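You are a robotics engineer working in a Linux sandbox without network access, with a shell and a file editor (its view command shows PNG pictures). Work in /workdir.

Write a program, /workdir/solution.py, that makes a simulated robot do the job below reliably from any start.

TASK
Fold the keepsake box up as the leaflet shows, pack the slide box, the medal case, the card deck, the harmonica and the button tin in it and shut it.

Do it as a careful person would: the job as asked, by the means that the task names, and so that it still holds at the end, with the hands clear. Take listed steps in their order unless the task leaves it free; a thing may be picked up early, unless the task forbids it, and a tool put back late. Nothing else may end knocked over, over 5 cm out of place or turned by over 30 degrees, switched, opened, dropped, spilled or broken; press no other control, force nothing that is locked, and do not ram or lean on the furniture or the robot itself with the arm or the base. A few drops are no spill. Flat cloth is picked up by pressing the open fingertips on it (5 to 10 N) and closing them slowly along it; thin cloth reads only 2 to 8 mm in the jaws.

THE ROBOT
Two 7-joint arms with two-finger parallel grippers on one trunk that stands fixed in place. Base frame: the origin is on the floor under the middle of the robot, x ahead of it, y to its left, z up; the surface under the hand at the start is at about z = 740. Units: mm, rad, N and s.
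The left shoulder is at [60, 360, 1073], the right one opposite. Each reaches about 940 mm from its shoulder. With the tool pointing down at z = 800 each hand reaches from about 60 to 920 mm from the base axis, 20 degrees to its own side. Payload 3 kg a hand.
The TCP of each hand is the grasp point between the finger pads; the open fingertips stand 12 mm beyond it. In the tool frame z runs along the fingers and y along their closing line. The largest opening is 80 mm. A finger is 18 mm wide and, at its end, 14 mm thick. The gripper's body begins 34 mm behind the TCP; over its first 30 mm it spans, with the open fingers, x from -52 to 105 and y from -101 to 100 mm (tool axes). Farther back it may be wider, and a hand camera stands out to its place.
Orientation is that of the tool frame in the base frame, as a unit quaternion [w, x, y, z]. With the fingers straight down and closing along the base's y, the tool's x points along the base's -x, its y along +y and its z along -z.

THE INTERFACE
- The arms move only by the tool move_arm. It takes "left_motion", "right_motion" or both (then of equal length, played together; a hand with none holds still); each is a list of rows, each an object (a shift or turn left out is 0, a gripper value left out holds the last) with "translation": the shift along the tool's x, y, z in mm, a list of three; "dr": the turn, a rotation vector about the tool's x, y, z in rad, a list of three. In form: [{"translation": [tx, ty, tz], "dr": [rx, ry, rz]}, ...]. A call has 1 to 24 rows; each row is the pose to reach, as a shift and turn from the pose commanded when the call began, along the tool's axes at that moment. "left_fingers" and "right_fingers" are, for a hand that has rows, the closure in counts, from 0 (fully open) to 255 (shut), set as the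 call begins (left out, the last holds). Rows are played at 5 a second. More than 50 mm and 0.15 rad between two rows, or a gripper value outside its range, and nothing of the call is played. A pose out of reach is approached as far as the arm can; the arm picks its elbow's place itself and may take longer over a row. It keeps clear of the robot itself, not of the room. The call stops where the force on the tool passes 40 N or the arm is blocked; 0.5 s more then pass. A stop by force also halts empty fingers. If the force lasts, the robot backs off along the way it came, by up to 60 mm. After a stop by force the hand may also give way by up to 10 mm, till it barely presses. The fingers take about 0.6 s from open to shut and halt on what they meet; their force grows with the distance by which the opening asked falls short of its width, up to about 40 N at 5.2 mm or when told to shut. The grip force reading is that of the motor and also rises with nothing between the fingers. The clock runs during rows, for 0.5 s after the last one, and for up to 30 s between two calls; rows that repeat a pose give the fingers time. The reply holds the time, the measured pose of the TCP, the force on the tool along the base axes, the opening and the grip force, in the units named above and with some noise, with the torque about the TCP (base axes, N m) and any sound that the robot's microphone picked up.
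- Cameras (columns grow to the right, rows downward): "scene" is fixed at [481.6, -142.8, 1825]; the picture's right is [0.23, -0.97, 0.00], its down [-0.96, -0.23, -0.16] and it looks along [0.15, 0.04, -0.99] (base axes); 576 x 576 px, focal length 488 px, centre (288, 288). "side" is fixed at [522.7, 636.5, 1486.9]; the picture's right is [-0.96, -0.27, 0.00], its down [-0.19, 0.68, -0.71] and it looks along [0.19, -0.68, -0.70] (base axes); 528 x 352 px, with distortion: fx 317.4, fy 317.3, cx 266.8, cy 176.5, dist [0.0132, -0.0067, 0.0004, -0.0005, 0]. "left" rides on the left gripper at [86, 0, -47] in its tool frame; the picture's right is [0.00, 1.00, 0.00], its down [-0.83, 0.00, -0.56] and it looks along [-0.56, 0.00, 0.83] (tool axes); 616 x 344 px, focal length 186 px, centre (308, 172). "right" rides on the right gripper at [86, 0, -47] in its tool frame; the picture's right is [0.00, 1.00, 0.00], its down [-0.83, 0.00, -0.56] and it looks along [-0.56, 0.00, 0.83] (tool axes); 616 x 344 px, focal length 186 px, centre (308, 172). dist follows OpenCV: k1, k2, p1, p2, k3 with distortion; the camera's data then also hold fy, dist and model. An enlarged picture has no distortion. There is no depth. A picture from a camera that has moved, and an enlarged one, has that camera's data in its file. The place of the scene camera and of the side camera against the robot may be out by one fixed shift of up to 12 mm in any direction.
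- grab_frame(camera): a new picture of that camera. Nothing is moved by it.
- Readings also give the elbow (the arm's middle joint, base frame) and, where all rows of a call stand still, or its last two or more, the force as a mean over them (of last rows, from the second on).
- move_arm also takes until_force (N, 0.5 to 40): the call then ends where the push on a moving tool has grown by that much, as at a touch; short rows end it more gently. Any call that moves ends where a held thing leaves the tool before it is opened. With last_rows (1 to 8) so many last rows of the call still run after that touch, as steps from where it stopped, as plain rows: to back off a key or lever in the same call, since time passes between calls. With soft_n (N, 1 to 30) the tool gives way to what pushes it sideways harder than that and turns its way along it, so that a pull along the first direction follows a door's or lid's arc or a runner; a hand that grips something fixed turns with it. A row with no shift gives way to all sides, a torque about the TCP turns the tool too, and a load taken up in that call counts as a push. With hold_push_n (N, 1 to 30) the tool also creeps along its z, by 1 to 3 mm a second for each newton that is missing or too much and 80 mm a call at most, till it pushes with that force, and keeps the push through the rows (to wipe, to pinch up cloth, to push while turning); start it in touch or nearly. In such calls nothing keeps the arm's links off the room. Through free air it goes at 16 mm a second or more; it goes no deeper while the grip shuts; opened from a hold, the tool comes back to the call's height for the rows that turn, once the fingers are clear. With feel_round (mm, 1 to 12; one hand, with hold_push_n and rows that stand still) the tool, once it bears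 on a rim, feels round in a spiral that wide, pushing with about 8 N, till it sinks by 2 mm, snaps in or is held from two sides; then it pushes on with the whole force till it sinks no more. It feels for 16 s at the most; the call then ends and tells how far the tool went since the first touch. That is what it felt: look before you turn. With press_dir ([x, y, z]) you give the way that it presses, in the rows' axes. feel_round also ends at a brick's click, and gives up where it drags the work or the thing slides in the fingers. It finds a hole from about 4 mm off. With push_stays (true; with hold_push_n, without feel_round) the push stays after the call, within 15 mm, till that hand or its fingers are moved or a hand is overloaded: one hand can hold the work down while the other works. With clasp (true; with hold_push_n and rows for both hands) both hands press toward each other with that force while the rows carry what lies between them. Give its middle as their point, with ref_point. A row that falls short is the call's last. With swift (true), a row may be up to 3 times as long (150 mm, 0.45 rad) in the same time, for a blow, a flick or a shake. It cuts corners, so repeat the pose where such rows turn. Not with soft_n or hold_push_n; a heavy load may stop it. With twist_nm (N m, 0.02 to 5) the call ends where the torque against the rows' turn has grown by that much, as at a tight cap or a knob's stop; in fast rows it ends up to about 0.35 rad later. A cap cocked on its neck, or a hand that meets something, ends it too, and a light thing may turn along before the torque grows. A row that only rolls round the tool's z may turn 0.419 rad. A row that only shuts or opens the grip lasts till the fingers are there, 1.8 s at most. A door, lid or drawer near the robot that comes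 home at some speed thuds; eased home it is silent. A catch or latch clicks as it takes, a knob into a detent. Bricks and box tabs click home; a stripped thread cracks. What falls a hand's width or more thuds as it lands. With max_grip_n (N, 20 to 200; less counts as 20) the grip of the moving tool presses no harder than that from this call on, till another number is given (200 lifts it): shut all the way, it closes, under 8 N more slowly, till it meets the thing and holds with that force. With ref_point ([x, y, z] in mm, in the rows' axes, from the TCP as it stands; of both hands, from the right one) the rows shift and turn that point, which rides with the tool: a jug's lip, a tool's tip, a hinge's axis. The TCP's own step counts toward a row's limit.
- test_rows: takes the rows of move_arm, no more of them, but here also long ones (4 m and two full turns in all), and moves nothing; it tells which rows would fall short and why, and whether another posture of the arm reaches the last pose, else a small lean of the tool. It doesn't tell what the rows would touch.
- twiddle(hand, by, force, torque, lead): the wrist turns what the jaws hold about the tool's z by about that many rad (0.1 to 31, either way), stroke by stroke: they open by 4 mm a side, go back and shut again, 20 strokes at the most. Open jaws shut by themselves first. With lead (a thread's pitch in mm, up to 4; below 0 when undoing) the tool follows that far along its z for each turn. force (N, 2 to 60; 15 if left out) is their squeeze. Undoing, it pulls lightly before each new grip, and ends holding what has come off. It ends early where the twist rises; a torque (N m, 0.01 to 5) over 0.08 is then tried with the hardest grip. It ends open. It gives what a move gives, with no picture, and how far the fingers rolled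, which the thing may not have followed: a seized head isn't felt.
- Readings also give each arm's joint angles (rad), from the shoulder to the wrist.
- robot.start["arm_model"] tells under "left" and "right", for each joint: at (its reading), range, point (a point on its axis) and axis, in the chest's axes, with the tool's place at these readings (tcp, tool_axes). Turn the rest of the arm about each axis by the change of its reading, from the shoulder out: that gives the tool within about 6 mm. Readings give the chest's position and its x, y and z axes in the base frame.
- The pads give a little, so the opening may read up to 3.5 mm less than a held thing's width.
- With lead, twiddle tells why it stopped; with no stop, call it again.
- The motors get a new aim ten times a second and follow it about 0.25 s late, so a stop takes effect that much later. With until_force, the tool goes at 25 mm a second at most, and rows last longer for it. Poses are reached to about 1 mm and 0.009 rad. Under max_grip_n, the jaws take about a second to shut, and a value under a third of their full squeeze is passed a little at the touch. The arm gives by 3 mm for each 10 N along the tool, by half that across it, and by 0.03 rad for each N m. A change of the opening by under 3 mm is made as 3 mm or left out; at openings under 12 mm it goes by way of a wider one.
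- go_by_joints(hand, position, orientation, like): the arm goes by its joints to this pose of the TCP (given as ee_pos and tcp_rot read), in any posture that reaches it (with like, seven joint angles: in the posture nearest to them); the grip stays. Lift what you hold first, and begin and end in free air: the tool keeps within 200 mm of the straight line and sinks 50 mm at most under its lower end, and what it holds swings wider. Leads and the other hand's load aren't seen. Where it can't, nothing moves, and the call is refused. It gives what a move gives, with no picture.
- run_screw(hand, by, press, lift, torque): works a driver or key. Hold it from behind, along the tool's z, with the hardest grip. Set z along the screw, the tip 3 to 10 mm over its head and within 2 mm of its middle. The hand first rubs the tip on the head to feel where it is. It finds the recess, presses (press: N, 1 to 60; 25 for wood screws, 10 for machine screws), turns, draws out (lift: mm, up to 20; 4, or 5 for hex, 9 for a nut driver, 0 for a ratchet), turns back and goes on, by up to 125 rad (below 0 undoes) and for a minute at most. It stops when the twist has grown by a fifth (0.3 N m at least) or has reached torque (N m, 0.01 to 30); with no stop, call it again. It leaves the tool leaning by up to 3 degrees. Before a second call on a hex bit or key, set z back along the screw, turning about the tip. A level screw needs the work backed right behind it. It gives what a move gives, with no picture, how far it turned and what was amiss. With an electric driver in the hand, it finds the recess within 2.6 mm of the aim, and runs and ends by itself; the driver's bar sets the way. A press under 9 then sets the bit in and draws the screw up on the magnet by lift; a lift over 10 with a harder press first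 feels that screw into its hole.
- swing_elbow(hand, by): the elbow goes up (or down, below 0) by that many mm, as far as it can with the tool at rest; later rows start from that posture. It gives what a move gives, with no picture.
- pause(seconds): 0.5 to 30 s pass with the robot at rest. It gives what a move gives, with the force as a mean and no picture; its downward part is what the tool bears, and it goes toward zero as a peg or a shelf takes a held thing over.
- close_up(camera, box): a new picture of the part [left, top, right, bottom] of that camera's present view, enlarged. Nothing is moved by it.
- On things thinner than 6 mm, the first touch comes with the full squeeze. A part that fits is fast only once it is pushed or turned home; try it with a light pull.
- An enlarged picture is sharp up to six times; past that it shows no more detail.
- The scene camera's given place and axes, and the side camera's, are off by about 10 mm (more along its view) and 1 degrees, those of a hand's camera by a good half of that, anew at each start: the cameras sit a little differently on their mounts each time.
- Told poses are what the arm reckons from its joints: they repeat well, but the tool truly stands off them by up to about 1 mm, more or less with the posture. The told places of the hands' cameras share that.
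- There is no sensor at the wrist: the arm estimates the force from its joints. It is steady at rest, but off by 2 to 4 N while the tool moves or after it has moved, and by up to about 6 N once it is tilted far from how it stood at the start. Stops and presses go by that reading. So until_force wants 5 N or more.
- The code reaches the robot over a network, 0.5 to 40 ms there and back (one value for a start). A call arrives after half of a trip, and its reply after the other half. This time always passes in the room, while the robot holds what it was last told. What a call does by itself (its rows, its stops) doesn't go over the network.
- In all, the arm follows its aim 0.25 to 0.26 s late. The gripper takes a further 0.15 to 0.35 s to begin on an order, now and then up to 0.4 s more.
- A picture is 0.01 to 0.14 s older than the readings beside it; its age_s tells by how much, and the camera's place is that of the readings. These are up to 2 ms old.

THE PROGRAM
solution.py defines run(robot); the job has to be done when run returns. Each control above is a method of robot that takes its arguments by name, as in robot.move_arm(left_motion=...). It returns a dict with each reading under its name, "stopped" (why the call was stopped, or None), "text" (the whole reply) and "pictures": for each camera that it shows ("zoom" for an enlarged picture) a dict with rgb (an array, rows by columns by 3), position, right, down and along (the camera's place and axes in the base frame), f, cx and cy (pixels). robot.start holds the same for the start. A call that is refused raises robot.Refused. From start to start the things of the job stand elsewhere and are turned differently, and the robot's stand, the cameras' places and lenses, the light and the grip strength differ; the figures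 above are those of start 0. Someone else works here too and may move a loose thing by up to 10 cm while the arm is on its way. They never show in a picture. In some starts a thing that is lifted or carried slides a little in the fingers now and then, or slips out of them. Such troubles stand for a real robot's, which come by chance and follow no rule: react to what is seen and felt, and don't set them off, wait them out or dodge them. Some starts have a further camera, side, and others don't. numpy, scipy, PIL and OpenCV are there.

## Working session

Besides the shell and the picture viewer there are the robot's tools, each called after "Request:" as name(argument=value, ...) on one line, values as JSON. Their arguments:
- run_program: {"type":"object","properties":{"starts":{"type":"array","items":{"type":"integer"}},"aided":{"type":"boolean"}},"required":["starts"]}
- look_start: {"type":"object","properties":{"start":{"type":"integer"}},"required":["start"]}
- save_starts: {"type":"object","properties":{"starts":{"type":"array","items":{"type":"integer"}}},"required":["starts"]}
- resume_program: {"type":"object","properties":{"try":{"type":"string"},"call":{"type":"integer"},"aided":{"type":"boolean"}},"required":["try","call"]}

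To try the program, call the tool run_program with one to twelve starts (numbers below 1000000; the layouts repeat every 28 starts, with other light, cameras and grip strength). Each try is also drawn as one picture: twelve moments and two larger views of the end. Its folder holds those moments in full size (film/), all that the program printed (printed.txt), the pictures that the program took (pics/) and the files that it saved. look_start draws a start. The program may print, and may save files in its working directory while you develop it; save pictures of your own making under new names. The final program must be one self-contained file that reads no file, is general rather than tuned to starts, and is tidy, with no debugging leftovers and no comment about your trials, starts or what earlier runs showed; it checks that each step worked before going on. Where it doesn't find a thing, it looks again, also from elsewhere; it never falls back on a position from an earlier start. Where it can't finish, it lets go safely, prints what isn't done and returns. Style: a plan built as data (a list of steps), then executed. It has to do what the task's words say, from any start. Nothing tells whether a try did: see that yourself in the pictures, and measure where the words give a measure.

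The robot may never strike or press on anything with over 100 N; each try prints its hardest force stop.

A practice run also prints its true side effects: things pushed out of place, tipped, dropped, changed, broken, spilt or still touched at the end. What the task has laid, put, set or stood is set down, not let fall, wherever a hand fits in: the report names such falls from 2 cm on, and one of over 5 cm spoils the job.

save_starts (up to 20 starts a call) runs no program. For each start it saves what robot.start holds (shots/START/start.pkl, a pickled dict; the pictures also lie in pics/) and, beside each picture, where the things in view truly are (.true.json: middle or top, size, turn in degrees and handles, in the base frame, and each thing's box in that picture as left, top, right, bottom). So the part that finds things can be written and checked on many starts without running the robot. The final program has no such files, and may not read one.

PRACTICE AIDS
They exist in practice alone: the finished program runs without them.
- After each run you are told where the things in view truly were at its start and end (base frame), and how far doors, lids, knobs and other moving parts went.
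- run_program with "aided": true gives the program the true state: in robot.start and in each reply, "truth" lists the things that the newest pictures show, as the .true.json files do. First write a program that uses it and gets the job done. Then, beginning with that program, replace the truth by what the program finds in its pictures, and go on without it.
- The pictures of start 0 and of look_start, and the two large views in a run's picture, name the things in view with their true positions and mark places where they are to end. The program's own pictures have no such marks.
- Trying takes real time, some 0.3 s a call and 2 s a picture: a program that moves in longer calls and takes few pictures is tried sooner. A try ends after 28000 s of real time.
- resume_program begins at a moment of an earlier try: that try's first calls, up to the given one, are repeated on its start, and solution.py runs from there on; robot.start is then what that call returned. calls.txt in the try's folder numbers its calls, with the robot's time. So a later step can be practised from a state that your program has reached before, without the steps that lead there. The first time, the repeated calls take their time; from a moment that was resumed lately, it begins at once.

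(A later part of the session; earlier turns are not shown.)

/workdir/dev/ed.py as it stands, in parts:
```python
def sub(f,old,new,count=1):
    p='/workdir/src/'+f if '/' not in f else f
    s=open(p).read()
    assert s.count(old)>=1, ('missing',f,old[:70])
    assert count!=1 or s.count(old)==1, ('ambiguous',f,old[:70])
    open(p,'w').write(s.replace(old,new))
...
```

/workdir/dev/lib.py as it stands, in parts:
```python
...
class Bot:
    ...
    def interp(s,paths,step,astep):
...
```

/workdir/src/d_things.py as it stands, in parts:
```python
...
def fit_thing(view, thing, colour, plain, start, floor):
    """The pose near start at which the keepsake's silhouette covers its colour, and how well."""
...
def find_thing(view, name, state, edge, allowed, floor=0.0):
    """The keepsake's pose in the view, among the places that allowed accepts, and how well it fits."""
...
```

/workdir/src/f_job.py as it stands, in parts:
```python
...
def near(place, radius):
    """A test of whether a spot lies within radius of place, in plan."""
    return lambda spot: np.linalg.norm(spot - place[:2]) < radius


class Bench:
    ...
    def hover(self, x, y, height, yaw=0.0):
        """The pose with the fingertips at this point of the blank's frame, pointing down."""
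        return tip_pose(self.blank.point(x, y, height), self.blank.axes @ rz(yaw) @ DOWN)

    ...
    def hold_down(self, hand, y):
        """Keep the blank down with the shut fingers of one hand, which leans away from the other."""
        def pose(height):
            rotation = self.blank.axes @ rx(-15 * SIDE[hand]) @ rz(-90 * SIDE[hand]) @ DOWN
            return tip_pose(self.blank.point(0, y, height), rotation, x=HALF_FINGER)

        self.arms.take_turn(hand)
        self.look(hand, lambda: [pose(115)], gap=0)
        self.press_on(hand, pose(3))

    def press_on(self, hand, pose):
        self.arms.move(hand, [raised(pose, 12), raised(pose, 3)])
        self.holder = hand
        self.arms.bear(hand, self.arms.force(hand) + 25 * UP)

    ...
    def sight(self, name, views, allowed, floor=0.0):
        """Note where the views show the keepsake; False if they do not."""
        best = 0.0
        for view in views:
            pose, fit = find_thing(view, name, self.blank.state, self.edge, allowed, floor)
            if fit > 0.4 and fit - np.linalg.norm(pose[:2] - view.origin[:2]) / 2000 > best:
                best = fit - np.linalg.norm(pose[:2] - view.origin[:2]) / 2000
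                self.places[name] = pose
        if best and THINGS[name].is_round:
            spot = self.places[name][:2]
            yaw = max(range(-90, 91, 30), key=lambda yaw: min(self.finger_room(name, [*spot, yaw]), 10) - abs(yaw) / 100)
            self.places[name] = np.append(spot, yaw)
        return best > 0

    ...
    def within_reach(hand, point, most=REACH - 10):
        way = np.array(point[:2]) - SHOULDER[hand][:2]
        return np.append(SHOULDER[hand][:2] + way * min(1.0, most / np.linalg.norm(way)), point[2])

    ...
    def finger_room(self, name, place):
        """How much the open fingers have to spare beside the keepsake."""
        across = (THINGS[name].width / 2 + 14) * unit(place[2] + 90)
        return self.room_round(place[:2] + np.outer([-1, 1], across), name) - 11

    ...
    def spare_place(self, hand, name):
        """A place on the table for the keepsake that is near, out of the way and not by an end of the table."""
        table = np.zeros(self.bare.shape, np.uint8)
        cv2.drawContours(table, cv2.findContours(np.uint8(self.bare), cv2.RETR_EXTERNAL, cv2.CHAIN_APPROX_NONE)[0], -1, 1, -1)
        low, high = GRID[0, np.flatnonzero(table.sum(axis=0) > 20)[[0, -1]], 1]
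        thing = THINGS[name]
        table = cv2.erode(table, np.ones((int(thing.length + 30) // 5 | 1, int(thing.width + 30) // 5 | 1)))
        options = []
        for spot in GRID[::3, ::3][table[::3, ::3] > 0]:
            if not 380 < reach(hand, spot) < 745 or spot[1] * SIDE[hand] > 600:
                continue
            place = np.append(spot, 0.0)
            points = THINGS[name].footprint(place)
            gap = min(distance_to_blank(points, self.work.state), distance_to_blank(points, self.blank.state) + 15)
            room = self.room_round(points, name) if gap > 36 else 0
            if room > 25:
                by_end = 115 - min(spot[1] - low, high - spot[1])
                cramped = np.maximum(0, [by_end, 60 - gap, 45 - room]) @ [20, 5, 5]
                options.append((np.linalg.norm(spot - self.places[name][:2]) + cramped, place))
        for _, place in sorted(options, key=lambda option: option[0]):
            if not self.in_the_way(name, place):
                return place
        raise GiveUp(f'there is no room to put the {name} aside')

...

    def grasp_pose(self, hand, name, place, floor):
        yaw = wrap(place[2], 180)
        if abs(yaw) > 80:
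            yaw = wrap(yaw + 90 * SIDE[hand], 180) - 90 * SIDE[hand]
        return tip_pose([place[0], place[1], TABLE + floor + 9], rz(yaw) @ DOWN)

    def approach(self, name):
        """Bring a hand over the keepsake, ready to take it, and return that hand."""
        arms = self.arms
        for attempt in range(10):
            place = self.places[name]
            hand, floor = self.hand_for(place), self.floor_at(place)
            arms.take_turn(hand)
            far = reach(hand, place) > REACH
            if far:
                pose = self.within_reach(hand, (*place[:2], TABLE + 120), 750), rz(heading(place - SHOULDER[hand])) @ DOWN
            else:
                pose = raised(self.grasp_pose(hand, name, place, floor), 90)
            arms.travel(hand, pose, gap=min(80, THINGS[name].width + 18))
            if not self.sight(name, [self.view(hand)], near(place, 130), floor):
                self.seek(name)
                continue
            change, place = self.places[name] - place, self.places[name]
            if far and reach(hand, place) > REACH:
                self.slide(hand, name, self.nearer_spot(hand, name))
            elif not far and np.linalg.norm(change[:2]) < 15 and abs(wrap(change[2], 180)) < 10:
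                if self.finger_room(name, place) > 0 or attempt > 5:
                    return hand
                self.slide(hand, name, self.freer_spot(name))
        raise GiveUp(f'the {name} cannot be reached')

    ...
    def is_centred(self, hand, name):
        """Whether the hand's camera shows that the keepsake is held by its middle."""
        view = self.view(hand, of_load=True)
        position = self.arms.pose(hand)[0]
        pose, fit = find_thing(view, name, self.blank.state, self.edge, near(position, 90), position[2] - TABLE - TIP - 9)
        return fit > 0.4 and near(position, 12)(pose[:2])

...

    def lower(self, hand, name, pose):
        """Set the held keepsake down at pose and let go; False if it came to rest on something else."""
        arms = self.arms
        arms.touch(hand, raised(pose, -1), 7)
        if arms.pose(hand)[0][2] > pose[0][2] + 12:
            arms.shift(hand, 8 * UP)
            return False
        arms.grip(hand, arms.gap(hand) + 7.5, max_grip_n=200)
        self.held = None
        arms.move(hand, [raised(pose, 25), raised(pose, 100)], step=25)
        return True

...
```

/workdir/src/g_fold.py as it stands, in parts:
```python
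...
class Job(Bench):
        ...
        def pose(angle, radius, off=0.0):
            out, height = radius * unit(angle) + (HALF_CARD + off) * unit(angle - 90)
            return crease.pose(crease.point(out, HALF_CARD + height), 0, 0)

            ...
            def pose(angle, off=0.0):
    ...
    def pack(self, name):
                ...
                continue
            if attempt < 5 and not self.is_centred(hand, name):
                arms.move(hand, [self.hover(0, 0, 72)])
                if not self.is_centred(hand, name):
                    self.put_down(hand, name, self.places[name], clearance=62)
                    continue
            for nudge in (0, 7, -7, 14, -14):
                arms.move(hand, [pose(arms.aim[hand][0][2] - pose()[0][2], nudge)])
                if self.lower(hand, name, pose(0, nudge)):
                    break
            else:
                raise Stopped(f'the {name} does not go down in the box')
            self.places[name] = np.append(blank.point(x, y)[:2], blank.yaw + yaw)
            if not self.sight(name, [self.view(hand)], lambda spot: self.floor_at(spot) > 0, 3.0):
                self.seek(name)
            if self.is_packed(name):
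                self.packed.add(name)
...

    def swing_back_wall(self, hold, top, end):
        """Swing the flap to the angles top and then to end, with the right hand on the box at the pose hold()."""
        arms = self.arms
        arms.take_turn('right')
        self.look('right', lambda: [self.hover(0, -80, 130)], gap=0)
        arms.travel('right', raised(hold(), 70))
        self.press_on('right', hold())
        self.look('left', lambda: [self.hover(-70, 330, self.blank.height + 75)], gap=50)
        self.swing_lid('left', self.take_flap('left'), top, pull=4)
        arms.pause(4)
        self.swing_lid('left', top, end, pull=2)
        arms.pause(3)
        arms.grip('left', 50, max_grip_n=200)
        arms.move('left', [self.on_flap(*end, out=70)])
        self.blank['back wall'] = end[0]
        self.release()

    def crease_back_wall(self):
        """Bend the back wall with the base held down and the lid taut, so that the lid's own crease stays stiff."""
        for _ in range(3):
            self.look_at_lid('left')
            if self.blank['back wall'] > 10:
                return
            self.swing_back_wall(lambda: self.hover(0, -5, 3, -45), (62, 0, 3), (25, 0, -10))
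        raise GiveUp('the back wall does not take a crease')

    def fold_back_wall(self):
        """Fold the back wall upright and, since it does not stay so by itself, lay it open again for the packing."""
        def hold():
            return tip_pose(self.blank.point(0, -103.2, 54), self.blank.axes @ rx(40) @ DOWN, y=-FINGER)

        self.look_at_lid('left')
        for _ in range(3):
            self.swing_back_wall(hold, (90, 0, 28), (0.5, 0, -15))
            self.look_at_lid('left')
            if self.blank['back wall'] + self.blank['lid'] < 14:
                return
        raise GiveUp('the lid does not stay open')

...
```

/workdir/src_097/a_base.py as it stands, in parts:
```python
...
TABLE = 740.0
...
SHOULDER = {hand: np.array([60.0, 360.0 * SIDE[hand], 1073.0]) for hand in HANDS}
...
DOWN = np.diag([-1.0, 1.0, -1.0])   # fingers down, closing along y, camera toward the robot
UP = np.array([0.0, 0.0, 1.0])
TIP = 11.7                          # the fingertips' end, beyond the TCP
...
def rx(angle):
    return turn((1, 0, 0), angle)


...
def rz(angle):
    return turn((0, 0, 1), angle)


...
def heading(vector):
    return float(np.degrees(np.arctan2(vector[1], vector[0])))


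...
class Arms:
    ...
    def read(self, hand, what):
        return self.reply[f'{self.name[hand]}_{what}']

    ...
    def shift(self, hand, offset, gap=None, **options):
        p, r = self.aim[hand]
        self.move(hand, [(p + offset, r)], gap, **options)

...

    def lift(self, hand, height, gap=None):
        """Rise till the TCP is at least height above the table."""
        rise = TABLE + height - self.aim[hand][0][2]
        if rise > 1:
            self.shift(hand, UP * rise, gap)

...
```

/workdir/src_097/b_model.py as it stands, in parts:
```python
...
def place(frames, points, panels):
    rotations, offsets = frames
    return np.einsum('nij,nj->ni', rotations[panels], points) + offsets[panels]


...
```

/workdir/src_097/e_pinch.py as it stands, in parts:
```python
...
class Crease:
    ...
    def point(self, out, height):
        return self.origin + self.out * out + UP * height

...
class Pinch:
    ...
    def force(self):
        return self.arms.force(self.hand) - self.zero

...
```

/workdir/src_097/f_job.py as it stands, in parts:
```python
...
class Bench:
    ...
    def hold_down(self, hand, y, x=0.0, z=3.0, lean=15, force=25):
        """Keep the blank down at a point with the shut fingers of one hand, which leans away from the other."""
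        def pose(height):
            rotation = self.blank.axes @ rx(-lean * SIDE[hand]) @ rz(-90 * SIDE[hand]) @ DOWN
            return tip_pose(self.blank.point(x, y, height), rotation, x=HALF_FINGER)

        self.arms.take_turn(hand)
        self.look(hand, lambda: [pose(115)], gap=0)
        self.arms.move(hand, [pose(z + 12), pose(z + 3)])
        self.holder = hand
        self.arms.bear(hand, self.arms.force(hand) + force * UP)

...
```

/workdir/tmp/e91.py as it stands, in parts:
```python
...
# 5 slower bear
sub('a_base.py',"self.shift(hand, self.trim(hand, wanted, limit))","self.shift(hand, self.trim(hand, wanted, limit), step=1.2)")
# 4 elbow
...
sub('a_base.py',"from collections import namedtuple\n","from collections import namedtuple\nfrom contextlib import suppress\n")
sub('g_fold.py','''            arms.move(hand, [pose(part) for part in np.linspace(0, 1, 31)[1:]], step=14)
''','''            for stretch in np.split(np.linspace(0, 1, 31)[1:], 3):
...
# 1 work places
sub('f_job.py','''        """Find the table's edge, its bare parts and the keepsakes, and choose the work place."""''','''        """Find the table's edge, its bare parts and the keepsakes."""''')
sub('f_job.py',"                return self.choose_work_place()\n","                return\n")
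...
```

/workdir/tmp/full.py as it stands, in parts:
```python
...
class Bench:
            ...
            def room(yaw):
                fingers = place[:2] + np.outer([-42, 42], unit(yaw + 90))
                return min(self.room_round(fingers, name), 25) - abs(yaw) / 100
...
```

```bash
cd /workdir; python3 - <<'E'
import sys; sys.path.insert(0,'dev')
from ed import *
sub('f_job.py',"        self.press_on(hand, pose(3))","        self.press_on(hand, pose(3), 25)")
sub('f_job.py',"    def press_on(self, hand, pose):","    def press_on(self, hand, pose, force):")
sub('f_job.py',"self.arms.force(hand) + 25 * UP","self.arms.force(hand) + force * UP")
sub('g_fold.py','''    def swing_back_wall(self, hold, top, end):
        """Swing the flap to the angles top and then to end, with the right hand on the box at the pose hold()."""''','''    def swing_back_wall(self, hold, force, top, end):
        """Swing the flap to the angles top and then to end, while the right hand presses on the box at hold()."""''')
sub('g_fold.py',"self.press_on('right', hold())","self.press_on('right', hold(), force)")
sub('g_fold.py',"self.hover(0, -5, 3, -45), (62","self.hover(0, -5, 3, -45), 25, (62")
sub('g_fold.py',"self.blank.point(0, -103.2, 54), self.blank.axes @ rx(40)","self.blank.point(35, -104.5, 54), self.blank.axes @ rx(42)")
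sub('g_fold.py',"self.swing_back_wall(hold, (90, 0, 28)","self.swing_back_wall(hold, 13, (95, 0, 28)")
E
python3 dev/mock.py 1:545 2:450 3:500 | grep -E "edge|back wall|pack|GIVE"; python3 dev/mk.py; cat src/c_vision.py src/d_things.py src/e_pinch.py
```

```text
1 edge 545.0 time 1325
   ('fold the back wall up and open it again', 'near') -56 [625.0, 40.0, 1026.0]
2 edge 450.0 time 1299
   ('fold the back wall up and open it again', 'near') -56 [570.0, 40.0, 1026.0]
3 edge 500.0 time 1317
   ('fold the back wall up and open it again', 'near') -56 [620.0, 40.0, 1026.0]
# ---------------------------------------------------------------------------------- the eyes

NEAR = 20.0                          # what lies nearer to a camera's plane than this is not drawn
CARD_WARMTH, CARD_GREEN = 0.54, 0.07    # the colour of card


class Camera:
    """A hand's camera: how it sits off its told place, and its colour cast."""

    def __init__(self):
        self.mount = np.zeros(6)
        self.cast = np.zeros(2)


class View:
    """A picture of a hand's camera, with its colours as warmth (red over blue) and green."""

    def __init__(self, picture, camera, flip, tool, gap, load=()):
        self.camera = camera
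        self.origin = flip @ picture['position']
        self.axes = np.array([picture['right'], picture['down'], picture['along']]) @ flip
        self.f = picture['f']
        self.centre = np.array([picture['cx'], picture['cy']]) - 0.5
        smooth = cv2.GaussianBlur(np.asarray(picture['rgb'], np.float32), (0, 0), 0.7)
        red, green, blue = np.moveaxis(np.log(smooth + 4), 2, 0)
        self.hues = red - blue, green - (red + blue) / 2
        self.glare = smooth[..., 0] > 215
        self.shape = red.shape
        self.free = ~self.hidden(tool, gap, load)
        self.classify()

    def classify(self):
        self.warmth, self.green = (hue - np.float32(cast) for hue, cast in zip(self.hues, self.camera.cast))
        self.card = (self.warmth > 0.3) & (self.green > -0.02) & (self.green < 0.22) & self.free
        self.table = (self.warmth < -0.04) & (self.green > -0.015) & (self.green < 0.14) & self.free & ~self.glare
        evidence = np.where(self.card, 1, np.where(self.table, -1, -0.4 * self.free)).astype(np.float32)
        self.evidence = cv2.resize(evidence, None, fx=0.5, fy=0.5, interpolation=cv2.INTER_AREA)

    def balance(self, state):
        """Take the camera's colour cast from the card of the blank."""
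        on_blank = (self.draw(faces(state)) > 0) & self.card
        if on_blank.sum() > 500:
            self.camera.cast = np.array([np.median(hue[on_blank]) for hue in self.hues]) - [CARD_WARMTH, CARD_GREEN]
            self.classify()

    def hidden(self, tool, gap, load):
        """The part of the picture that the hand's own fingers, and its load, may hide."""
        parts = [[(x, side * (gap / 2 + y), z) for x in (-14, 14) for y, z in ((-4, 16), (18, 16), (-4, -40), (34, -40))]
                 for side in (-1, 1)]
        mask = np.zeros(self.shape, np.uint8)
        for corners in parts + [load]:
            self.fill(mask, self.project(tool[0] + np.reshape(corners, (-1, 3)) @ tool[1].T)[0])
        return mask > 0

    def lens(self, mount=None):
        mount = self.camera.mount if mount is None else mount
        axes = Rotation.from_rotvec(mount[3:], degrees=True).as_matrix() @ self.axes
        return self.origin + mount[:3] @ self.axes, axes

    def project(self, points, mount=None):
        """The pixels of points, and whether each lies before the camera."""
        origin, axes = self.lens(mount)
        local = (points - origin) @ axes.T
        return self.centre + self.f * local[..., :2] / np.maximum(local[..., 2:], NEAR), local[..., 2] > NEAR

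    def ground(self, pixels, height=0.0):
        """The points at that height over the table which show at pixels."""
        origin, axes = self.lens()
        rays = np.insert((pixels - self.centre) / self.f, 2, 1.0, axis=-1) @ axes
        return origin + rays * (TABLE + height - origin[2]) / np.minimum(rays[..., 2:], -0.05)

    @staticmethod
    def fill(mask, pixels):
        if len(pixels) > 2:
            cv2.fillConvexPoly(mask, cv2.convexHull(np.int32(np.clip(pixels, -1900, 1900) * 16)), 1, shift=4)

    @staticmethod
    def sample(image, pixels):
        pixels = np.float32(pixels).reshape(len(pixels), -1, 2)
        return cv2.remap(np.float32(image), pixels[..., 0], pixels[..., 1], cv2.INTER_LINEAR)

    def draw(self, points, scale=1.0):
        """The blank's silhouette, from the rim points of its two faces."""
        pixels, seen = self.project(points)
        pixels = (pixels + 0.5) * scale - 0.5
        mask = np.zeros(np.int32(np.multiply(self.shape, scale)), np.uint8)
        for part in RIM_PARTS:
            self.fill(mask, pixels[:, part][seen[:, part]])
        return mask

    def overlap(self, points):
        """How well the silhouette covers what looks like card, and nothing else."""
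        return float((self.evidence * self.draw(points, 0.5)).sum())

    def outline(self, state, search):
        """Rim points on the silhouette, each with the edge that the picture shows near it."""
        points = faces(state)
        mask = self.draw(points)
        pixels, seen = self.project(points)
        middle = pixels.mean(axis=0)
        frames = unfold(state)
        way = self.project(place(frames, RIM_POINT + RIM_WAY, RIM_PANEL))[0] - self.project(points.mean(axis=0))[0]
        normal = way[:, ::-1] * [1, -1] / (np.linalg.norm(way, axis=1, keepdims=True) + 1e-9)
        spread = abs(((pixels[1] - middle) * normal).sum(axis=1, keepdims=True))
        covered = [self.sample(mask, middle + s * (spread + 2.5) * normal)[:, 0] > 0.05 for s in (1, -1)]
        normal[covered[0]] *= -1
        upper = ((pixels[1] - pixels[0]) * normal).sum(axis=1) > 0
        edge = np.where(upper[:, None], pixels[1], pixels[0])
        inside = ((edge > search + 3) & (edge < np.array(self.shape[::-1]) - search - 4)).all(axis=1)
        keep = np.flatnonzero(seen.all(axis=0) & inside & (covered[0] != covered[1]) & ~RIM_CORNER)
        offsets = np.arange(-search - 2, search + 2.1, 0.5)
        line = edge[keep, None] + offsets[:, None] * normal[keep, None]
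        if len(keep):
            free = self.sample(self.free, line).min(axis=1) > 0.5
            keep, line = keep[free], line[free]
        if not len(keep):
            return None
        warmth, card = self.sample(self.warmth, line), self.sample(self.card, line)
        level = warmth - (CARD_WARMTH + np.clip(warmth[:, 4:].min(axis=1, keepdims=True), -0.35, 0.15)) / 2
        crossing = (level[:, 3:-4] > 0) & (level[:, 4:-3] <= 0) & (card[:, :-7] > 0.5) & (card[:, 7:] < 0.5)
        best = np.where(crossing, abs(offsets[3:-4] + 0.25), 99).argmin(axis=1) + 3
        row = np.arange(len(keep))
        a, b = level[row, best], level[row, best + 1]
        offset = offsets[best] + 0.5 * a / np.maximum(a - b, 1e-6)
        found = crossing.any(axis=1)
        local = RIM_POINT[keep] + np.where(upper[keep], HALF_CARD, -HALF_CARD)[:, None] * UP
        return Edges(self, local, RIM_PANEL[keep], normal[keep],
                     (edge[keep] * normal[keep]).sum(axis=1) + np.where(found, offset, 0), found)


class Edges(namedtuple('Edges', 'view points panels normals levels found')):
    def misfit(self, frames, mount=None):
        """By how many pixels the edges seen lie outside the model's."""
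        pixels, _ = self.view.project(place(frames, self.points, self.panels), mount)
        return self.levels - (pixels * self.normals).sum(axis=1)


def ascend(score, start, steps, halvings):
    """A nearby maximum of score, by trying each of the steps both ways, then smaller ones."""
    best, top = np.array(start, float), score(start)
    for scale in 0.5 ** np.arange(halvings + 1):
        for _ in range(12):
            before = top
            for step in steps:
                for sign in (scale, -scale):
                    value = score(best + sign * step)
                    if value > top:
                        best, top = best + sign * step, value
                        break
            if top == before:
                break
    return best, top


def coarse_pose(views, state, step, halvings):
    """Shift and turn the blank till its silhouette covers the card."""
    local = (faces(state) - [state[0], state[1], 0]) @ rz(state[2])

    def score(pose):
        points = local @ rz(pose[2]).T + [pose[0], pose[1], 0]
        return sum(view.overlap(points) for view in views)

    along = unit(state[2])
    steps = [np.array([step, 0, 0]), np.array([0, step, 0]), np.array([0, 0, step / 4]),
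             np.array([*(along * step), step / 4])]
    pose, top = ascend(score, state[:3], steps, halvings)
    return np.concatenate([pose, state[3:]]), top


def coarse_angles(views, state, hinge, low, high):
    """The state with the hinge at each angle where the silhouette covers the card well, the best first."""
    trials = np.tile(state, (int((high - low) / 4) + 1, 1))
    trials[:, INDEX[hinge]] = low + 4 * np.arange(len(trials))
    scores = np.array([sum(view.overlap(points) for view in views) for points in map(faces, trials)])
    scores -= 0.05 * abs(trials - state).sum(axis=1)
    padded = np.pad(scores, 1, constant_values=-np.inf)
    peaks = np.flatnonzero((scores >= padded[:-2]) & (scores > padded[2:]))
    return trials[peaks[np.argsort(-scores[peaks])]]


def fine_fit(views, state, doubt, camera=None):
    """Fit the state, which is known to within doubt, to the edges; given a camera, its mount too.

    Returns the state and the share of the silhouette that fits.
    """
    size = len(state)
    values = np.concatenate([state, camera.mount if camera else np.zeros(6)])
    prior = np.concatenate([state, np.zeros(6)])
    doubt = np.concatenate([doubt, [6, 6, 6, 1, 1, 1] if camera else np.zeros(6)])
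    free = np.flatnonzero(doubt)
    share = 0.0

    def misfit(edges, values):
        frames = unfold(values[:size])
        return np.concatenate([e.misfit(frames, values[size:] if camera else None) for e in edges])

    for search in (7, 5, 3, 3):
        edges = [e for e in (view.outline(values[:size], search) for view in views) if e]
        if not edges:
            return values[:size], 0.0
        found = np.concatenate([e.found for e in edges])
        error = misfit(edges, values)
        slopes = np.stack([error - misfit(edges, values + 0.1 * np.eye(len(values))[i]) for i in free], axis=1) / 0.1
        change = np.zeros(len(free))
        for scale in (search / 2, search / 4, search / 4):
            weights = found / (1 + ((error - slopes @ change) / scale) ** 2) ** 2
            change = np.linalg.solve((slopes.T * weights) @ slopes + np.diag(doubt[free] ** -2.0),
                                     (slopes.T * weights) @ error + (prior - values)[free] / doubt[free] ** 2)
        values[free] += change
        if camera:
            camera.mount = values[size:].copy()
        share = float((found & (abs(error - slopes @ change) < 1.2)).sum() / max(len(found), 30))
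    return values[:size], share


def pose_doubt(shift=30.0, spin=10.0):
    return np.concatenate([[shift, shift, spin], np.zeros(len(HINGES))])


def search_blank(views, state):
    """Look for the blank all over the views, however it is turned."""
    pixels = [np.argwhere(view.card[::4, ::4])[:, ::-1] * 4.0 for view in views]
    points = np.concatenate([view.ground(p) for view, p in zip(views, pixels)])
    points = points[(abs(points[:, 0] - 650) < 300) & (abs(points[:, 1]) < 600)]
    if len(points) < 50:
        return state, 0.0
    trials = []
    for yaw in range(0, 360, 30):
        trial = state.copy()
        trial[:3] = *(np.median(points, axis=0) - rz(yaw) @ [0, 90, 0])[:2], yaw
        trials.append(coarse_pose(views, trial, 40.0, 1))
    best = sorted(trials, key=lambda trial: -trial[1])[:4]
    state = max((coarse_pose(views, trial[0], 10.0, 1) for trial in best), key=lambda trial: trial[1])[0]
    state[2] = wrap(state[2])
    return fine_fit(views, state, pose_doubt())


# ----------------------------------------------------------------------------- the keepsakes

class Thing(namedtuple('Thing', 'length width height spot')):
    """A keepsake's size, and its spot in the box: x, y and yaw."""

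    @property
    def is_round(self):
        return self.length == self.width

    @property
    def radius(self):
        return self.width / 2 if self.is_round else float(np.hypot(self.length, self.width)) / 2

    @property
    def stances(self):
        """The shapes that it can have on a table: a narrow one may come to stand on its edge."""
        return [self] + [self._replace(width=self.height, height=self.width)] * (self.width < 2 * self.height)

    def body(self, pose, floor=0.0, margin=0.0):
        """Its corners when it lies at pose (x, y, yaw), floor above the table."""
        half = np.array([self.length, self.width]) / 2 + margin
        if self.is_round:
            ring = [unit(angle) * half for angle in range(0, 360, 20)]
        else:
            ring = [half * signs for signs in ((1, 1), (-1, 1), (-1, -1), (1, -1))]
        corners = np.array([(x, y, z) for z in (0, self.height) for x, y in ring])
        return corners @ rz(pose[2]).T + [pose[0], pose[1], TABLE + floor]

    def footprint(self, pose):
        """Points all over the part of the table that it covers."""
        grid = np.array([(x, y) for x in np.linspace(-0.5, 0.5, 7) for y in np.linspace(-0.5, 0.5, 5)])
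        if self.is_round:
            grid /= np.maximum(1, 2 * np.linalg.norm(grid, axis=1, keepdims=True))
        return grid * [self.length, self.width] @ rz(pose[2])[:2, :2].T + pose[:2]


THINGS = {
    'slide box': Thing(75, 54, 21, (38, -39, 90)),
    'medal case': Thing(70, 44, 20, (43, 42, 90)),
    'card deck': Thing(88, 56, 18, (-39, -35, 0)),
    'harmonica': Thing(100, 27, 19, (-35, 69, 0)),
    'button tin': Thing(50, 50, 20, (-41, 24, 90)),
}
COLOURS = {
    'medal case': lambda warmth, green: (warmth < -0.1) & (green + 0.12 * warmth < -0.06),
    'slide box': lambda warmth, green: (warmth > 0.55) & (green > 0.23),
    'card deck': lambda warmth, green: (warmth > 0.45) & (green < -0.17),
    'button tin': lambda warmth, green: (warmth < 0.45) & (green > np.where(abs(warmth - 0.1) < 0.15, 0.14, 0.19)),
}


def colour_of(view, name, state, edge):
    """The pixels that have the keepsake's colour, and those that plainly show something else.

    The harmonica's colour is whatever no other thing has.
    """
    on_blank = cv2.dilate(view.draw(faces(state)), np.ones((9, 9))) > 0
    off_table = view.ground(np.stack(np.indices(view.shape)[::-1], axis=-1))[..., 0] < edge + 3
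    wood = view.green < 0.2 * view.warmth - 0.1
    blue, weight = (cv2.blur(np.float32(view.table * part), (81, 81)) for part in (view.warmth, 1))
    table = view.table & (view.warmth < 0.45 * (blue - 0.03) / (weight + 0.1))      # steel is less blue than the table
    plain = table | np.where(on_blank, view.card & ~wood, off_table)
    colours = {other: test(view.warmth, view.green) & view.free for other, test in COLOURS.items()}
    for other in colours.keys() - {name}:
        patches = cv2.morphologyEx(np.uint8(colours[other]), cv2.MORPH_OPEN, np.ones((4, 4)))
        plain |= cv2.dilate(cv2.morphologyEx(patches, cv2.MORPH_CLOSE, np.ones((11, 11))), np.ones((5, 5))) > 0
    return colours.get(name, ~plain & view.free), plain


def fit_thing(view, thing, colour, plain, start, floor):
    """The pose near start at which the keepsake's silhouette covers its colour, and how well."""
    around = view.project(THINGS['button tin'].body((*start, 0), floor, thing.radius + 10))[0]
    low, high = np.int32(np.clip([around.min(axis=0), around.max(axis=0)], 0, None))
    window = np.s_[low[1]:high[1], low[0]:high[0]]
    colour, plain, free = colour[window], plain[window], view.free[window]
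    if not colour.size:
        return None, 0.0
    gain, loss = np.where(colour, 1, 0.3 * (free & ~plain)), plain & ~colour

    def mask(pose, margin=0.0, top_only=False):
        corners = view.project(thing.body(pose, floor, margin))[0] - low
        drawn = np.zeros(colour.shape, np.uint8)
        view.fill(drawn, corners[len(corners) // 2 * top_only:])
        return drawn > 0

    def score(pose):
        whole, top = mask(pose), mask(pose, top_only=True)
        return float(gain[whole].sum() - 0.3 * loss[whole].sum() - 0.7 * loss[top].sum())

    steps, yaws = np.diag([6.0, 6.0, 12.0]), [0, 45, 90, 135]
    if thing.is_round:
        steps, yaws = steps[:2], yaws[:1]
    trials = [ascend(score, np.array([*start, yaw]), steps, 1) for yaw in yaws]
    pose, top = ascend(score, max(trials, key=lambda trial: trial[1])[0], steps / 2, 3)
    ring = mask(pose, 20) & ~mask(pose, 7) & free
    area = cv2.contourArea(cv2.convexHull(np.float32(view.project(thing.body(pose, floor))[0])))
    if area < 60 or not ring.any():
        return None, 0.0
    return pose, top / area - float(colour[ring].mean()) - float((~plain[ring]).mean()) / (2 if floor else 1)


def find_thing(view, name, state, edge, allowed, floor=0.0):
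    """The keepsake's pose in the view, among the places that allowed accepts, and how well it fits."""
    thing = THINGS[name]
    colour, plain = colour_of(view, name, state, edge)
    blobs = cv2.morphologyEx(np.uint8(colour), cv2.MORPH_OPEN, np.ones((2, 2) if name in COLOURS else (4, 4)))
    blobs = cv2.morphologyEx(blobs, cv2.MORPH_CLOSE, np.ones((7, 7) if name in COLOURS else (3, 3)))
    colour = colour | (blobs > 0)
    starts = []
    for contour in cv2.findContours(blobs, cv2.RETR_LIST, cv2.CHAIN_APPROX_NONE)[0]:
        ground = view.ground(cv2.convexHull(contour)[:, 0].astype(float), floor + thing.height / 2)[:, :2]
        size = cv2.contourArea(np.float32(ground)) / (thing.length * thing.width)
        middle = (ground.min(axis=0) + ground.max(axis=0)) / 2
        if 0.2 < size < 5 and allowed(middle):
            starts.append((abs(np.log(size / 1.5)), middle))
    starts.sort(key=lambda start: start[0])
    fits = [fit_thing(view, stance, colour, plain, middle, floor) for _, middle in starts[:5] for stance in thing.stances]
    return max(fits, key=lambda fit: fit[1], default=(None, 0.0))


# ------------------------------------------------------------ raising a panel with one hand

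SET = 0.587     # a crease springs back to this share of the angle that it was held at


class Crease:
    """Where a panel's crease lies, and the poses of a hand that closes across it."""

    def __init__(self, blank, name, hand):
        panel = PANELS[name]
        self.length, self.angle = panel.length, blank[name]
        if name == 'wall top':
            self.length += PANELS['inner wall'].length
            self.angle += blank['inner wall']
        self.origin = blank.point(*panel.hinge)
        self.out = blank.axes @ [*panel.out, 0]
        self.level = blank.axes @ rz(-90 * SIDE[hand] if panel.out[0] else 0) @ DOWN
        self.outer = np.sign(self.level[:, 1] @ self.out)

    def point(self, out, height):
        return self.origin + self.out * out + UP * height

    def tilted(self, tilt):
        """The hand's rotation with the outer finger raised by tilt."""
        return turn(np.cross(self.out, UP), tilt) @ self.level

    def pose(self, heel, gap, tilt):
        """The pose with the inner fingertip's far corner at heel."""
        return tip_pose(heel, self.tilted(tilt), y=-self.outer * (gap / 2 + FINGER))

    def above(self, out, height):
        return tip_pose(self.point(out, height), self.level)

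    def pinch_for(self, angle, inside, most_tilt):
        """The gap and tilt at which the outer finger holds the panel at angle."""
        along, normal = unit(angle), unit(angle - 90)
        hinge = np.array([inside, -HALF_CARD]) + HALF_CARD * normal
        contact = hinge + (self.length - 6) * along
        width = np.sqrt(max(contact @ contact - 17.5 ** 2, 0))
        tilt = heading(contact) - heading((width, 17.5))
        if tilt > most_tilt or angle > 90:
            tilt = most_tilt
            pad = 17.5 if angle < 90 + tilt else 0.0
            width = (hinge @ normal - pad * unit(tilt + 90) @ normal) / (unit(tilt) @ normal)
        return float(np.clip(width - FINGER, 0, 80)), tilt + 1


class Pinch:
    """A hand astride a crease: the inner fingertip holds the blank down, the outer one lifts the panel."""

    def __init__(self, arms, hand, crease, gain):
        self.arms, self.hand, self.crease, self.gain = arms, hand, crease, gain
        self.heel = self.zero = self.tilt = self.width = self.asked = None

    @property
    def gap(self):
        return self.arms.gap(self.hand)

    @property
    def force(self):
        return self.arms.force(self.hand) - self.zero

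    @property
    def squeeze(self):
        """The force between the outer pad and the panel's edge."""
        load = np.array([self.force @ self.crease.out, self.force[2]]) @ unit(self.tilt)
        short = self.gap - self.asked
        servo = self.arms.read(self.hand, 'finger_force') if short > 0.5 else self.gain * short
        return servo + load / 2

    def trim(self, press, pull, limit=2.5):
        return self.arms.trim(self.hand, self.zero + press * UP + pull * self.crease.out, limit)

    def put(self, tilt, width, ask=None, shift=0.0, rows=2, hold=0):
        """Tilt about the heel while the gap becomes width; ask is the gap to order."""
        poses = [self.crease.pose(self.heel + shift * part, self.width + (width - self.width) * part,
                                  self.tilt + (tilt - self.tilt) * part) for part in np.arange(1, rows + 1) / rows]
        self.tilt, self.width, self.heel = tilt, width, self.heel + shift
        self.asked = self.asked if ask is None else ask
        self.arms.play(self.hand, poses + poses[-1:] * hold, ask)

    def land(self, inside, gap, tilt):
        self.heel, self.tilt, self.width, self.asked = self.crease.point(-inside, 8), tilt, gap, gap
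        low = self.crease.pose(self.heel, gap, tilt)
        self.arms.move(self.hand, [raised(low, 45), raised(low, 12), low], gap)
        self.zero = self.arms.force(self.hand)
        self.put(tilt, gap, shift=-5.5 * UP)
        for _ in range(5):
            if self.force[2] > 3.5:
                break
            self.put(tilt, gap, shift=-1.5 * UP)

    def close(self, squeeze, shift):
        more = (squeeze - self.squeeze) / self.gain + self.gap - self.asked
        self.put(self.tilt, self.gap - 0.4, self.gap - max(3.1, more), shift, hold=1)

    def leave(self):
        self.arms.aim[self.hand] = self.arms.pose(self.hand)
        self.arms.shift(self.hand, 10 * UP)
        self.arms.rise(self.hand, 55, gap=80)

    def climb(self, press=27, pull=2):
        """Squeeze the edge of a low panel with the outer pad and tilt the hand, so that friction lifts it."""
        length, angle = self.crease.length, self.crease.angle
        edge = length * unit(angle)[0] + HALF_CARD * unit(angle)[1]
        inside = min(88.5 - edge, 50)
        span = inside + edge - FINGER
        self.land(inside, min(80, span + 5), -1.6)
        self.put(self.tilt, span, span - 2.5, hold=2)
        for _ in range(4):
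            if self.force[2] > press - 4:
                break
            self.put(self.tilt, self.gap, shift=self.trim(press, pull, 4))
        self.close(10, self.trim(press, pull))
        self.put(2, self.gap, shift=self.trim(press, pull), rows=3)
        inside = self.gap + FINGER - edge
        on_pad = np.clip(length * unit(angle)[1] - 3, -1, 16)

        def span_at(tilt):
            height = on_pad + HALF_CARD + inside * unit(tilt)[1]
            return inside * unit(tilt)[0] + np.sqrt(max(length ** 2 - height ** 2, 0))

        def lost(least):
            return self.squeeze < least and on_pad < 9

        for tilt in (5, 8, 11, 14, 17, 20, 22.5, 25, 27.5, 30):
            slack = span_at(self.tilt) - span_at(tilt)
            wanted = np.interp(tilt, [6, 14, 24], [16, 14, 11] if on_pad < 7 else [13, 12, 10]) + 0.85 * self.gain * slack
            for _ in range(3):
                if self.squeeze > wanted - 1:
                    break
                self.close(wanted, self.trim(press, pull))
                if not lost(3.5):
                    break
            if lost(2.5) or self.gap < 36:
                break
            self.put(tilt, self.gap - slack, shift=self.trim(press, pull), rows=3)
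            if lost(2.5):
                break
        if not lost(2.5):
            self.arms.pause(4)
        for _ in range(3):
            wider = min(80, self.gap + 8)
            self.put(self.tilt, wider - 1.5, wider, self.trim(press - 8, 0), rows=3)

    def sweep(self, goal, press=16):
        """Hook the outer finger under a raised panel and close the hand till the panel is at goal."""
        length, angle = self.crease.length, self.crease.angle - 4
        inside, most_tilt = length + 10, 22
        if length * unit(angle)[0] > 32 or goal < 126:
            inside, most_tilt, goal = min(50, 86 - length * unit(angle)[0]), 30, min(goal, 124)
        gap, tilt = self.crease.pinch_for(angle, inside, most_tilt)
        self.land(inside, min(80, gap + 10), max(tilt - 4, -1))
        self.put(self.tilt, self.width, shift=self.trim(press, 0, 4))
        for bent in np.linspace(angle + 6, goal, int((goal - angle) / 12) + 2):
            gap, tilt = self.crease.pinch_for(bent, inside, most_tilt)
            self.put(tilt, gap, gap + (press * unit(tilt)[1] / 2 - 4) / self.gain, self.trim(press, 1), rows=3)
        self.arms.pause(4)
        for share in (0.85, 0.7, 0.55):
            gap, _ = self.crease.pinch_for(goal * share, inside, most_tilt)
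            self.put(self.tilt, gap + 3, gap + 5, self.trim(press - 5, 0), rows=3)
        return goal
```

```bash
cd /workdir; cat src/[a-g]_*.py > tmp/final.py; awk 'length>120{print FILENAME":"FNR": "length}' src/*.py; python3 -m pyflakes tmp/final.py 2>&1 | head; python3 - <<'E'
import ast,re
s=open('/workdir/tmp/final.py').read(); t=ast.parse(s)
for n in ast.walk(t):
    if isinstance(n,(ast.FunctionDef,ast.ClassDef)):
        if len(re.findall(r'\b'+n.name+r'\b',s))<2: print('unused',n.name)
    if isinstance(n,ast.FunctionDef):
        used={x.id for x in ast.walk(n) if isinstance(x,ast.Name) and isinstance(x.ctx,ast.Load)}
        for a in n.args.args:
            if a.arg not in used and a.arg!='self': print('unused arg',n.name,a.arg)
        for x in ast.walk(n):
            if isinstance(x,ast.Name) and isinstance(x.ctx,ast.Store) and x.id not in used and x.id!='_': print('unused var',n.name,x.id)
        # defaults never overridden
        nd=len(n.args.defaults); names=[a.arg for a in n.args.args if a.arg!='self']
        for i,a in enumerate(names[len(names)-nd:] if nd else []):
            pos=len(names)-nd+i
            calls=[c for c in ast.walk(t) if isinstance(c,ast.Call) and (getattr(c.func,'attr',None)==n.name or getattr(c.func,'id',None)==n.name)]
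            if calls and not any(len(c.args)>pos or any(isinstance(x,ast.Starred) for x in c.args) or any(k.arg in(a,None) for k in c.keywords) for c in calls): print('default only',n.name,a)
for n in t.body:
    if isinstance(n,ast.Assign):
        for x in ast.walk(n.targets[0]):
            if isinstance(x,ast.Name) and len(re.findall(r'\b'+x.id+r'\b',s))<2: print('unused const',x.id)
E
```

```text
src/c_vision.py:48: 121
src/d_things.py:117: 122
src/e_pinch.py:128: 122
src/f_job.py:239: 121
src/f_job.py:291: 126
src/f_job.py:338: 122
src/f_job.py:396: 122
python3.13: No module named pyflakes
default only rim spacing
default only carry_out tries
unused run
default only lift gap
unused __getitem__
unused __setitem__
default only climb press
default only climb pull
default only sweep press
unused arg grasp_pose name
unused arg lower name
default only press_over most
```

```bash
cd /workdir; python3 - <<'E'
import sys,re; sys.path.insert(0,'dev')
from ed import *
sub('c_vision.py','''        parts = [[(x, side * (gap / 2 + y), z) for x in (-14, 14) for y, z in ((-4, 16), (18, 16), (-4, -40), (34, -40))]
                 for side in (-1, 1)]
''','''        profile = (-4, 16), (18, 16), (-4, -40), (34, -40)
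        parts = [[(x, side * (gap / 2 + y), z) for x in (-14, 14) for y, z in profile] for side in (-1, 1)]
''')
sub('d_things.py','''    fits = [fit_thing(view, stance, colour, plain, middle, floor) for _, middle in starts[:5] for stance in thing.stances]
''','''    fits = [fit_thing(view, stance, colour, plain, middle, floor)
            for _, middle in starts[:5] for stance in thing.stances]
''')
sub('e_pinch.py','''            wanted = np.interp(tilt, [6, 14, 24], [16, 14, 11] if on_pad < 7 else [13, 12, 10]) + 0.85 * self.gain * slack
''','''            wanted = np.interp(tilt, [6, 14, 24], [16, 14, 11] if on_pad < 7 else [13, 12, 10])
            wanted += 0.85 * self.gain * slack
''')
sub('f_job.py','''            yaw = max(range(-90, 91, 30), key=lambda yaw: min(self.finger_room(name, [*spot, yaw]), 10) - abs(yaw) / 100)
            self.places[name] = np.append(spot, yaw)
''','''            room = {yaw: min(self.finger_room(name, [*spot, yaw]), 10) - abs(yaw) / 100 for yaw in range(-90, 91, 30)}
            self.places[name] = np.append(spot, max(room, key=room.get))
''')
sub('f_job.py','''        cv2.drawContours(table, cv2.findContours(np.uint8(self.bare), cv2.RETR_EXTERNAL, cv2.CHAIN_APPROX_NONE)[0], -1, 1, -1)
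''','''        outlines, _ = cv2.findContours(np.uint8(self.bare), cv2.RETR_EXTERNAL, cv2.CHAIN_APPROX_NONE)
        cv2.drawContours(table, outlines, -1, 1, -1)
''')
sub('f_job.py','''                pose = self.within_reach(hand, (*place[:2], TABLE + 120), 750), rz(heading(place - SHOULDER[hand])) @ DOWN
''','''                spot = self.within_reach(hand, (*place[:2], TABLE + 120), 750)
                pose = spot, rz(heading(place - SHOULDER[hand])) @ DOWN
''')
sub('f_job.py','''        pose, fit = find_thing(view, name, self.blank.state, self.edge, near(position, 90), position[2] - TABLE - TIP - 9)
''','''        floor = position[2] - TABLE - TIP - 9
        pose, fit = find_thing(view, name, self.blank.state, self.edge, near(position, 90), floor)
''')
sub('f_job.py',"    def grasp_pose(self, hand, name, place, floor):","    @staticmethod\n    def grasp_pose(hand, place, floor):")
sub('f_job.py',"self.grasp_pose(hand, name, ","self.grasp_pose(hand, ",3)
sub('f_job.py',"def lower(self, hand, name, pose)","def lower(self, hand, pose)")
sub('f_job.py',"self.lower(hand, name, ","self.lower(hand, ")
sub('g_fold.py',"self.lower(hand, name, ","self.lower(hand, ")
sub('a_base.py',"def lift(self, hand, height, gap=None):","def lift(self, hand, height):")
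sub('a_base.py',"self.shift(hand, UP * rise, gap)","self.shift(hand, UP * rise)")
E
awk 'length>120{print FILENAME":"FNR": "length}' src/*.py; grep -n "grasp_pose\|\.lower(" src/*.py dev/*.py | cut -c1-150;  python3 dev/mock.py 1:545 12:450 | grep -E "edge|back wall|pack|GIVE"; python3 dev/mk.py
```

```text
src/f_job.py:325:    def grasp_pose(hand, place, floor):
src/f_job.py:343:                pose = raised(self.grasp_pose(hand, place, floor), 90)
src/f_job.py:406:        pose = self.grasp_pose(hand, place, self.floor_at(place))
src/f_job.py:435:        pose = self.grasp_pose(hand, place, floor)
src/f_job.py:440:        elif self.lower(hand, pose):
src/g_fold.py:265:                if self.lower(hand, pose(0, nudge)):
dev/p3.py:51:                if self.lower(hand, name, pose(0, nudge)):
dev/p4.py:119:between('f_job.py','    def grasp_pose(','    def holds(','''    def grasp_pose(self, hand, name, place, floor):
dev/p4.py:136:                pose = raised(self.grasp_pose(hand, name, place, floor), 90)
1 edge 545.0 time 1325
   ('fold the back wall up and open it again', 'near') -56 [625.0, 40.0, 1026.0]
12 edge 450.0 time 1304
   ('fold the back wall up and open it again', 'near') -57 [570.0, -40.0, 1026.0]
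   ('raise the back wall and the lid', 'near') -15 [590.0, -184.0, 840.0]
```

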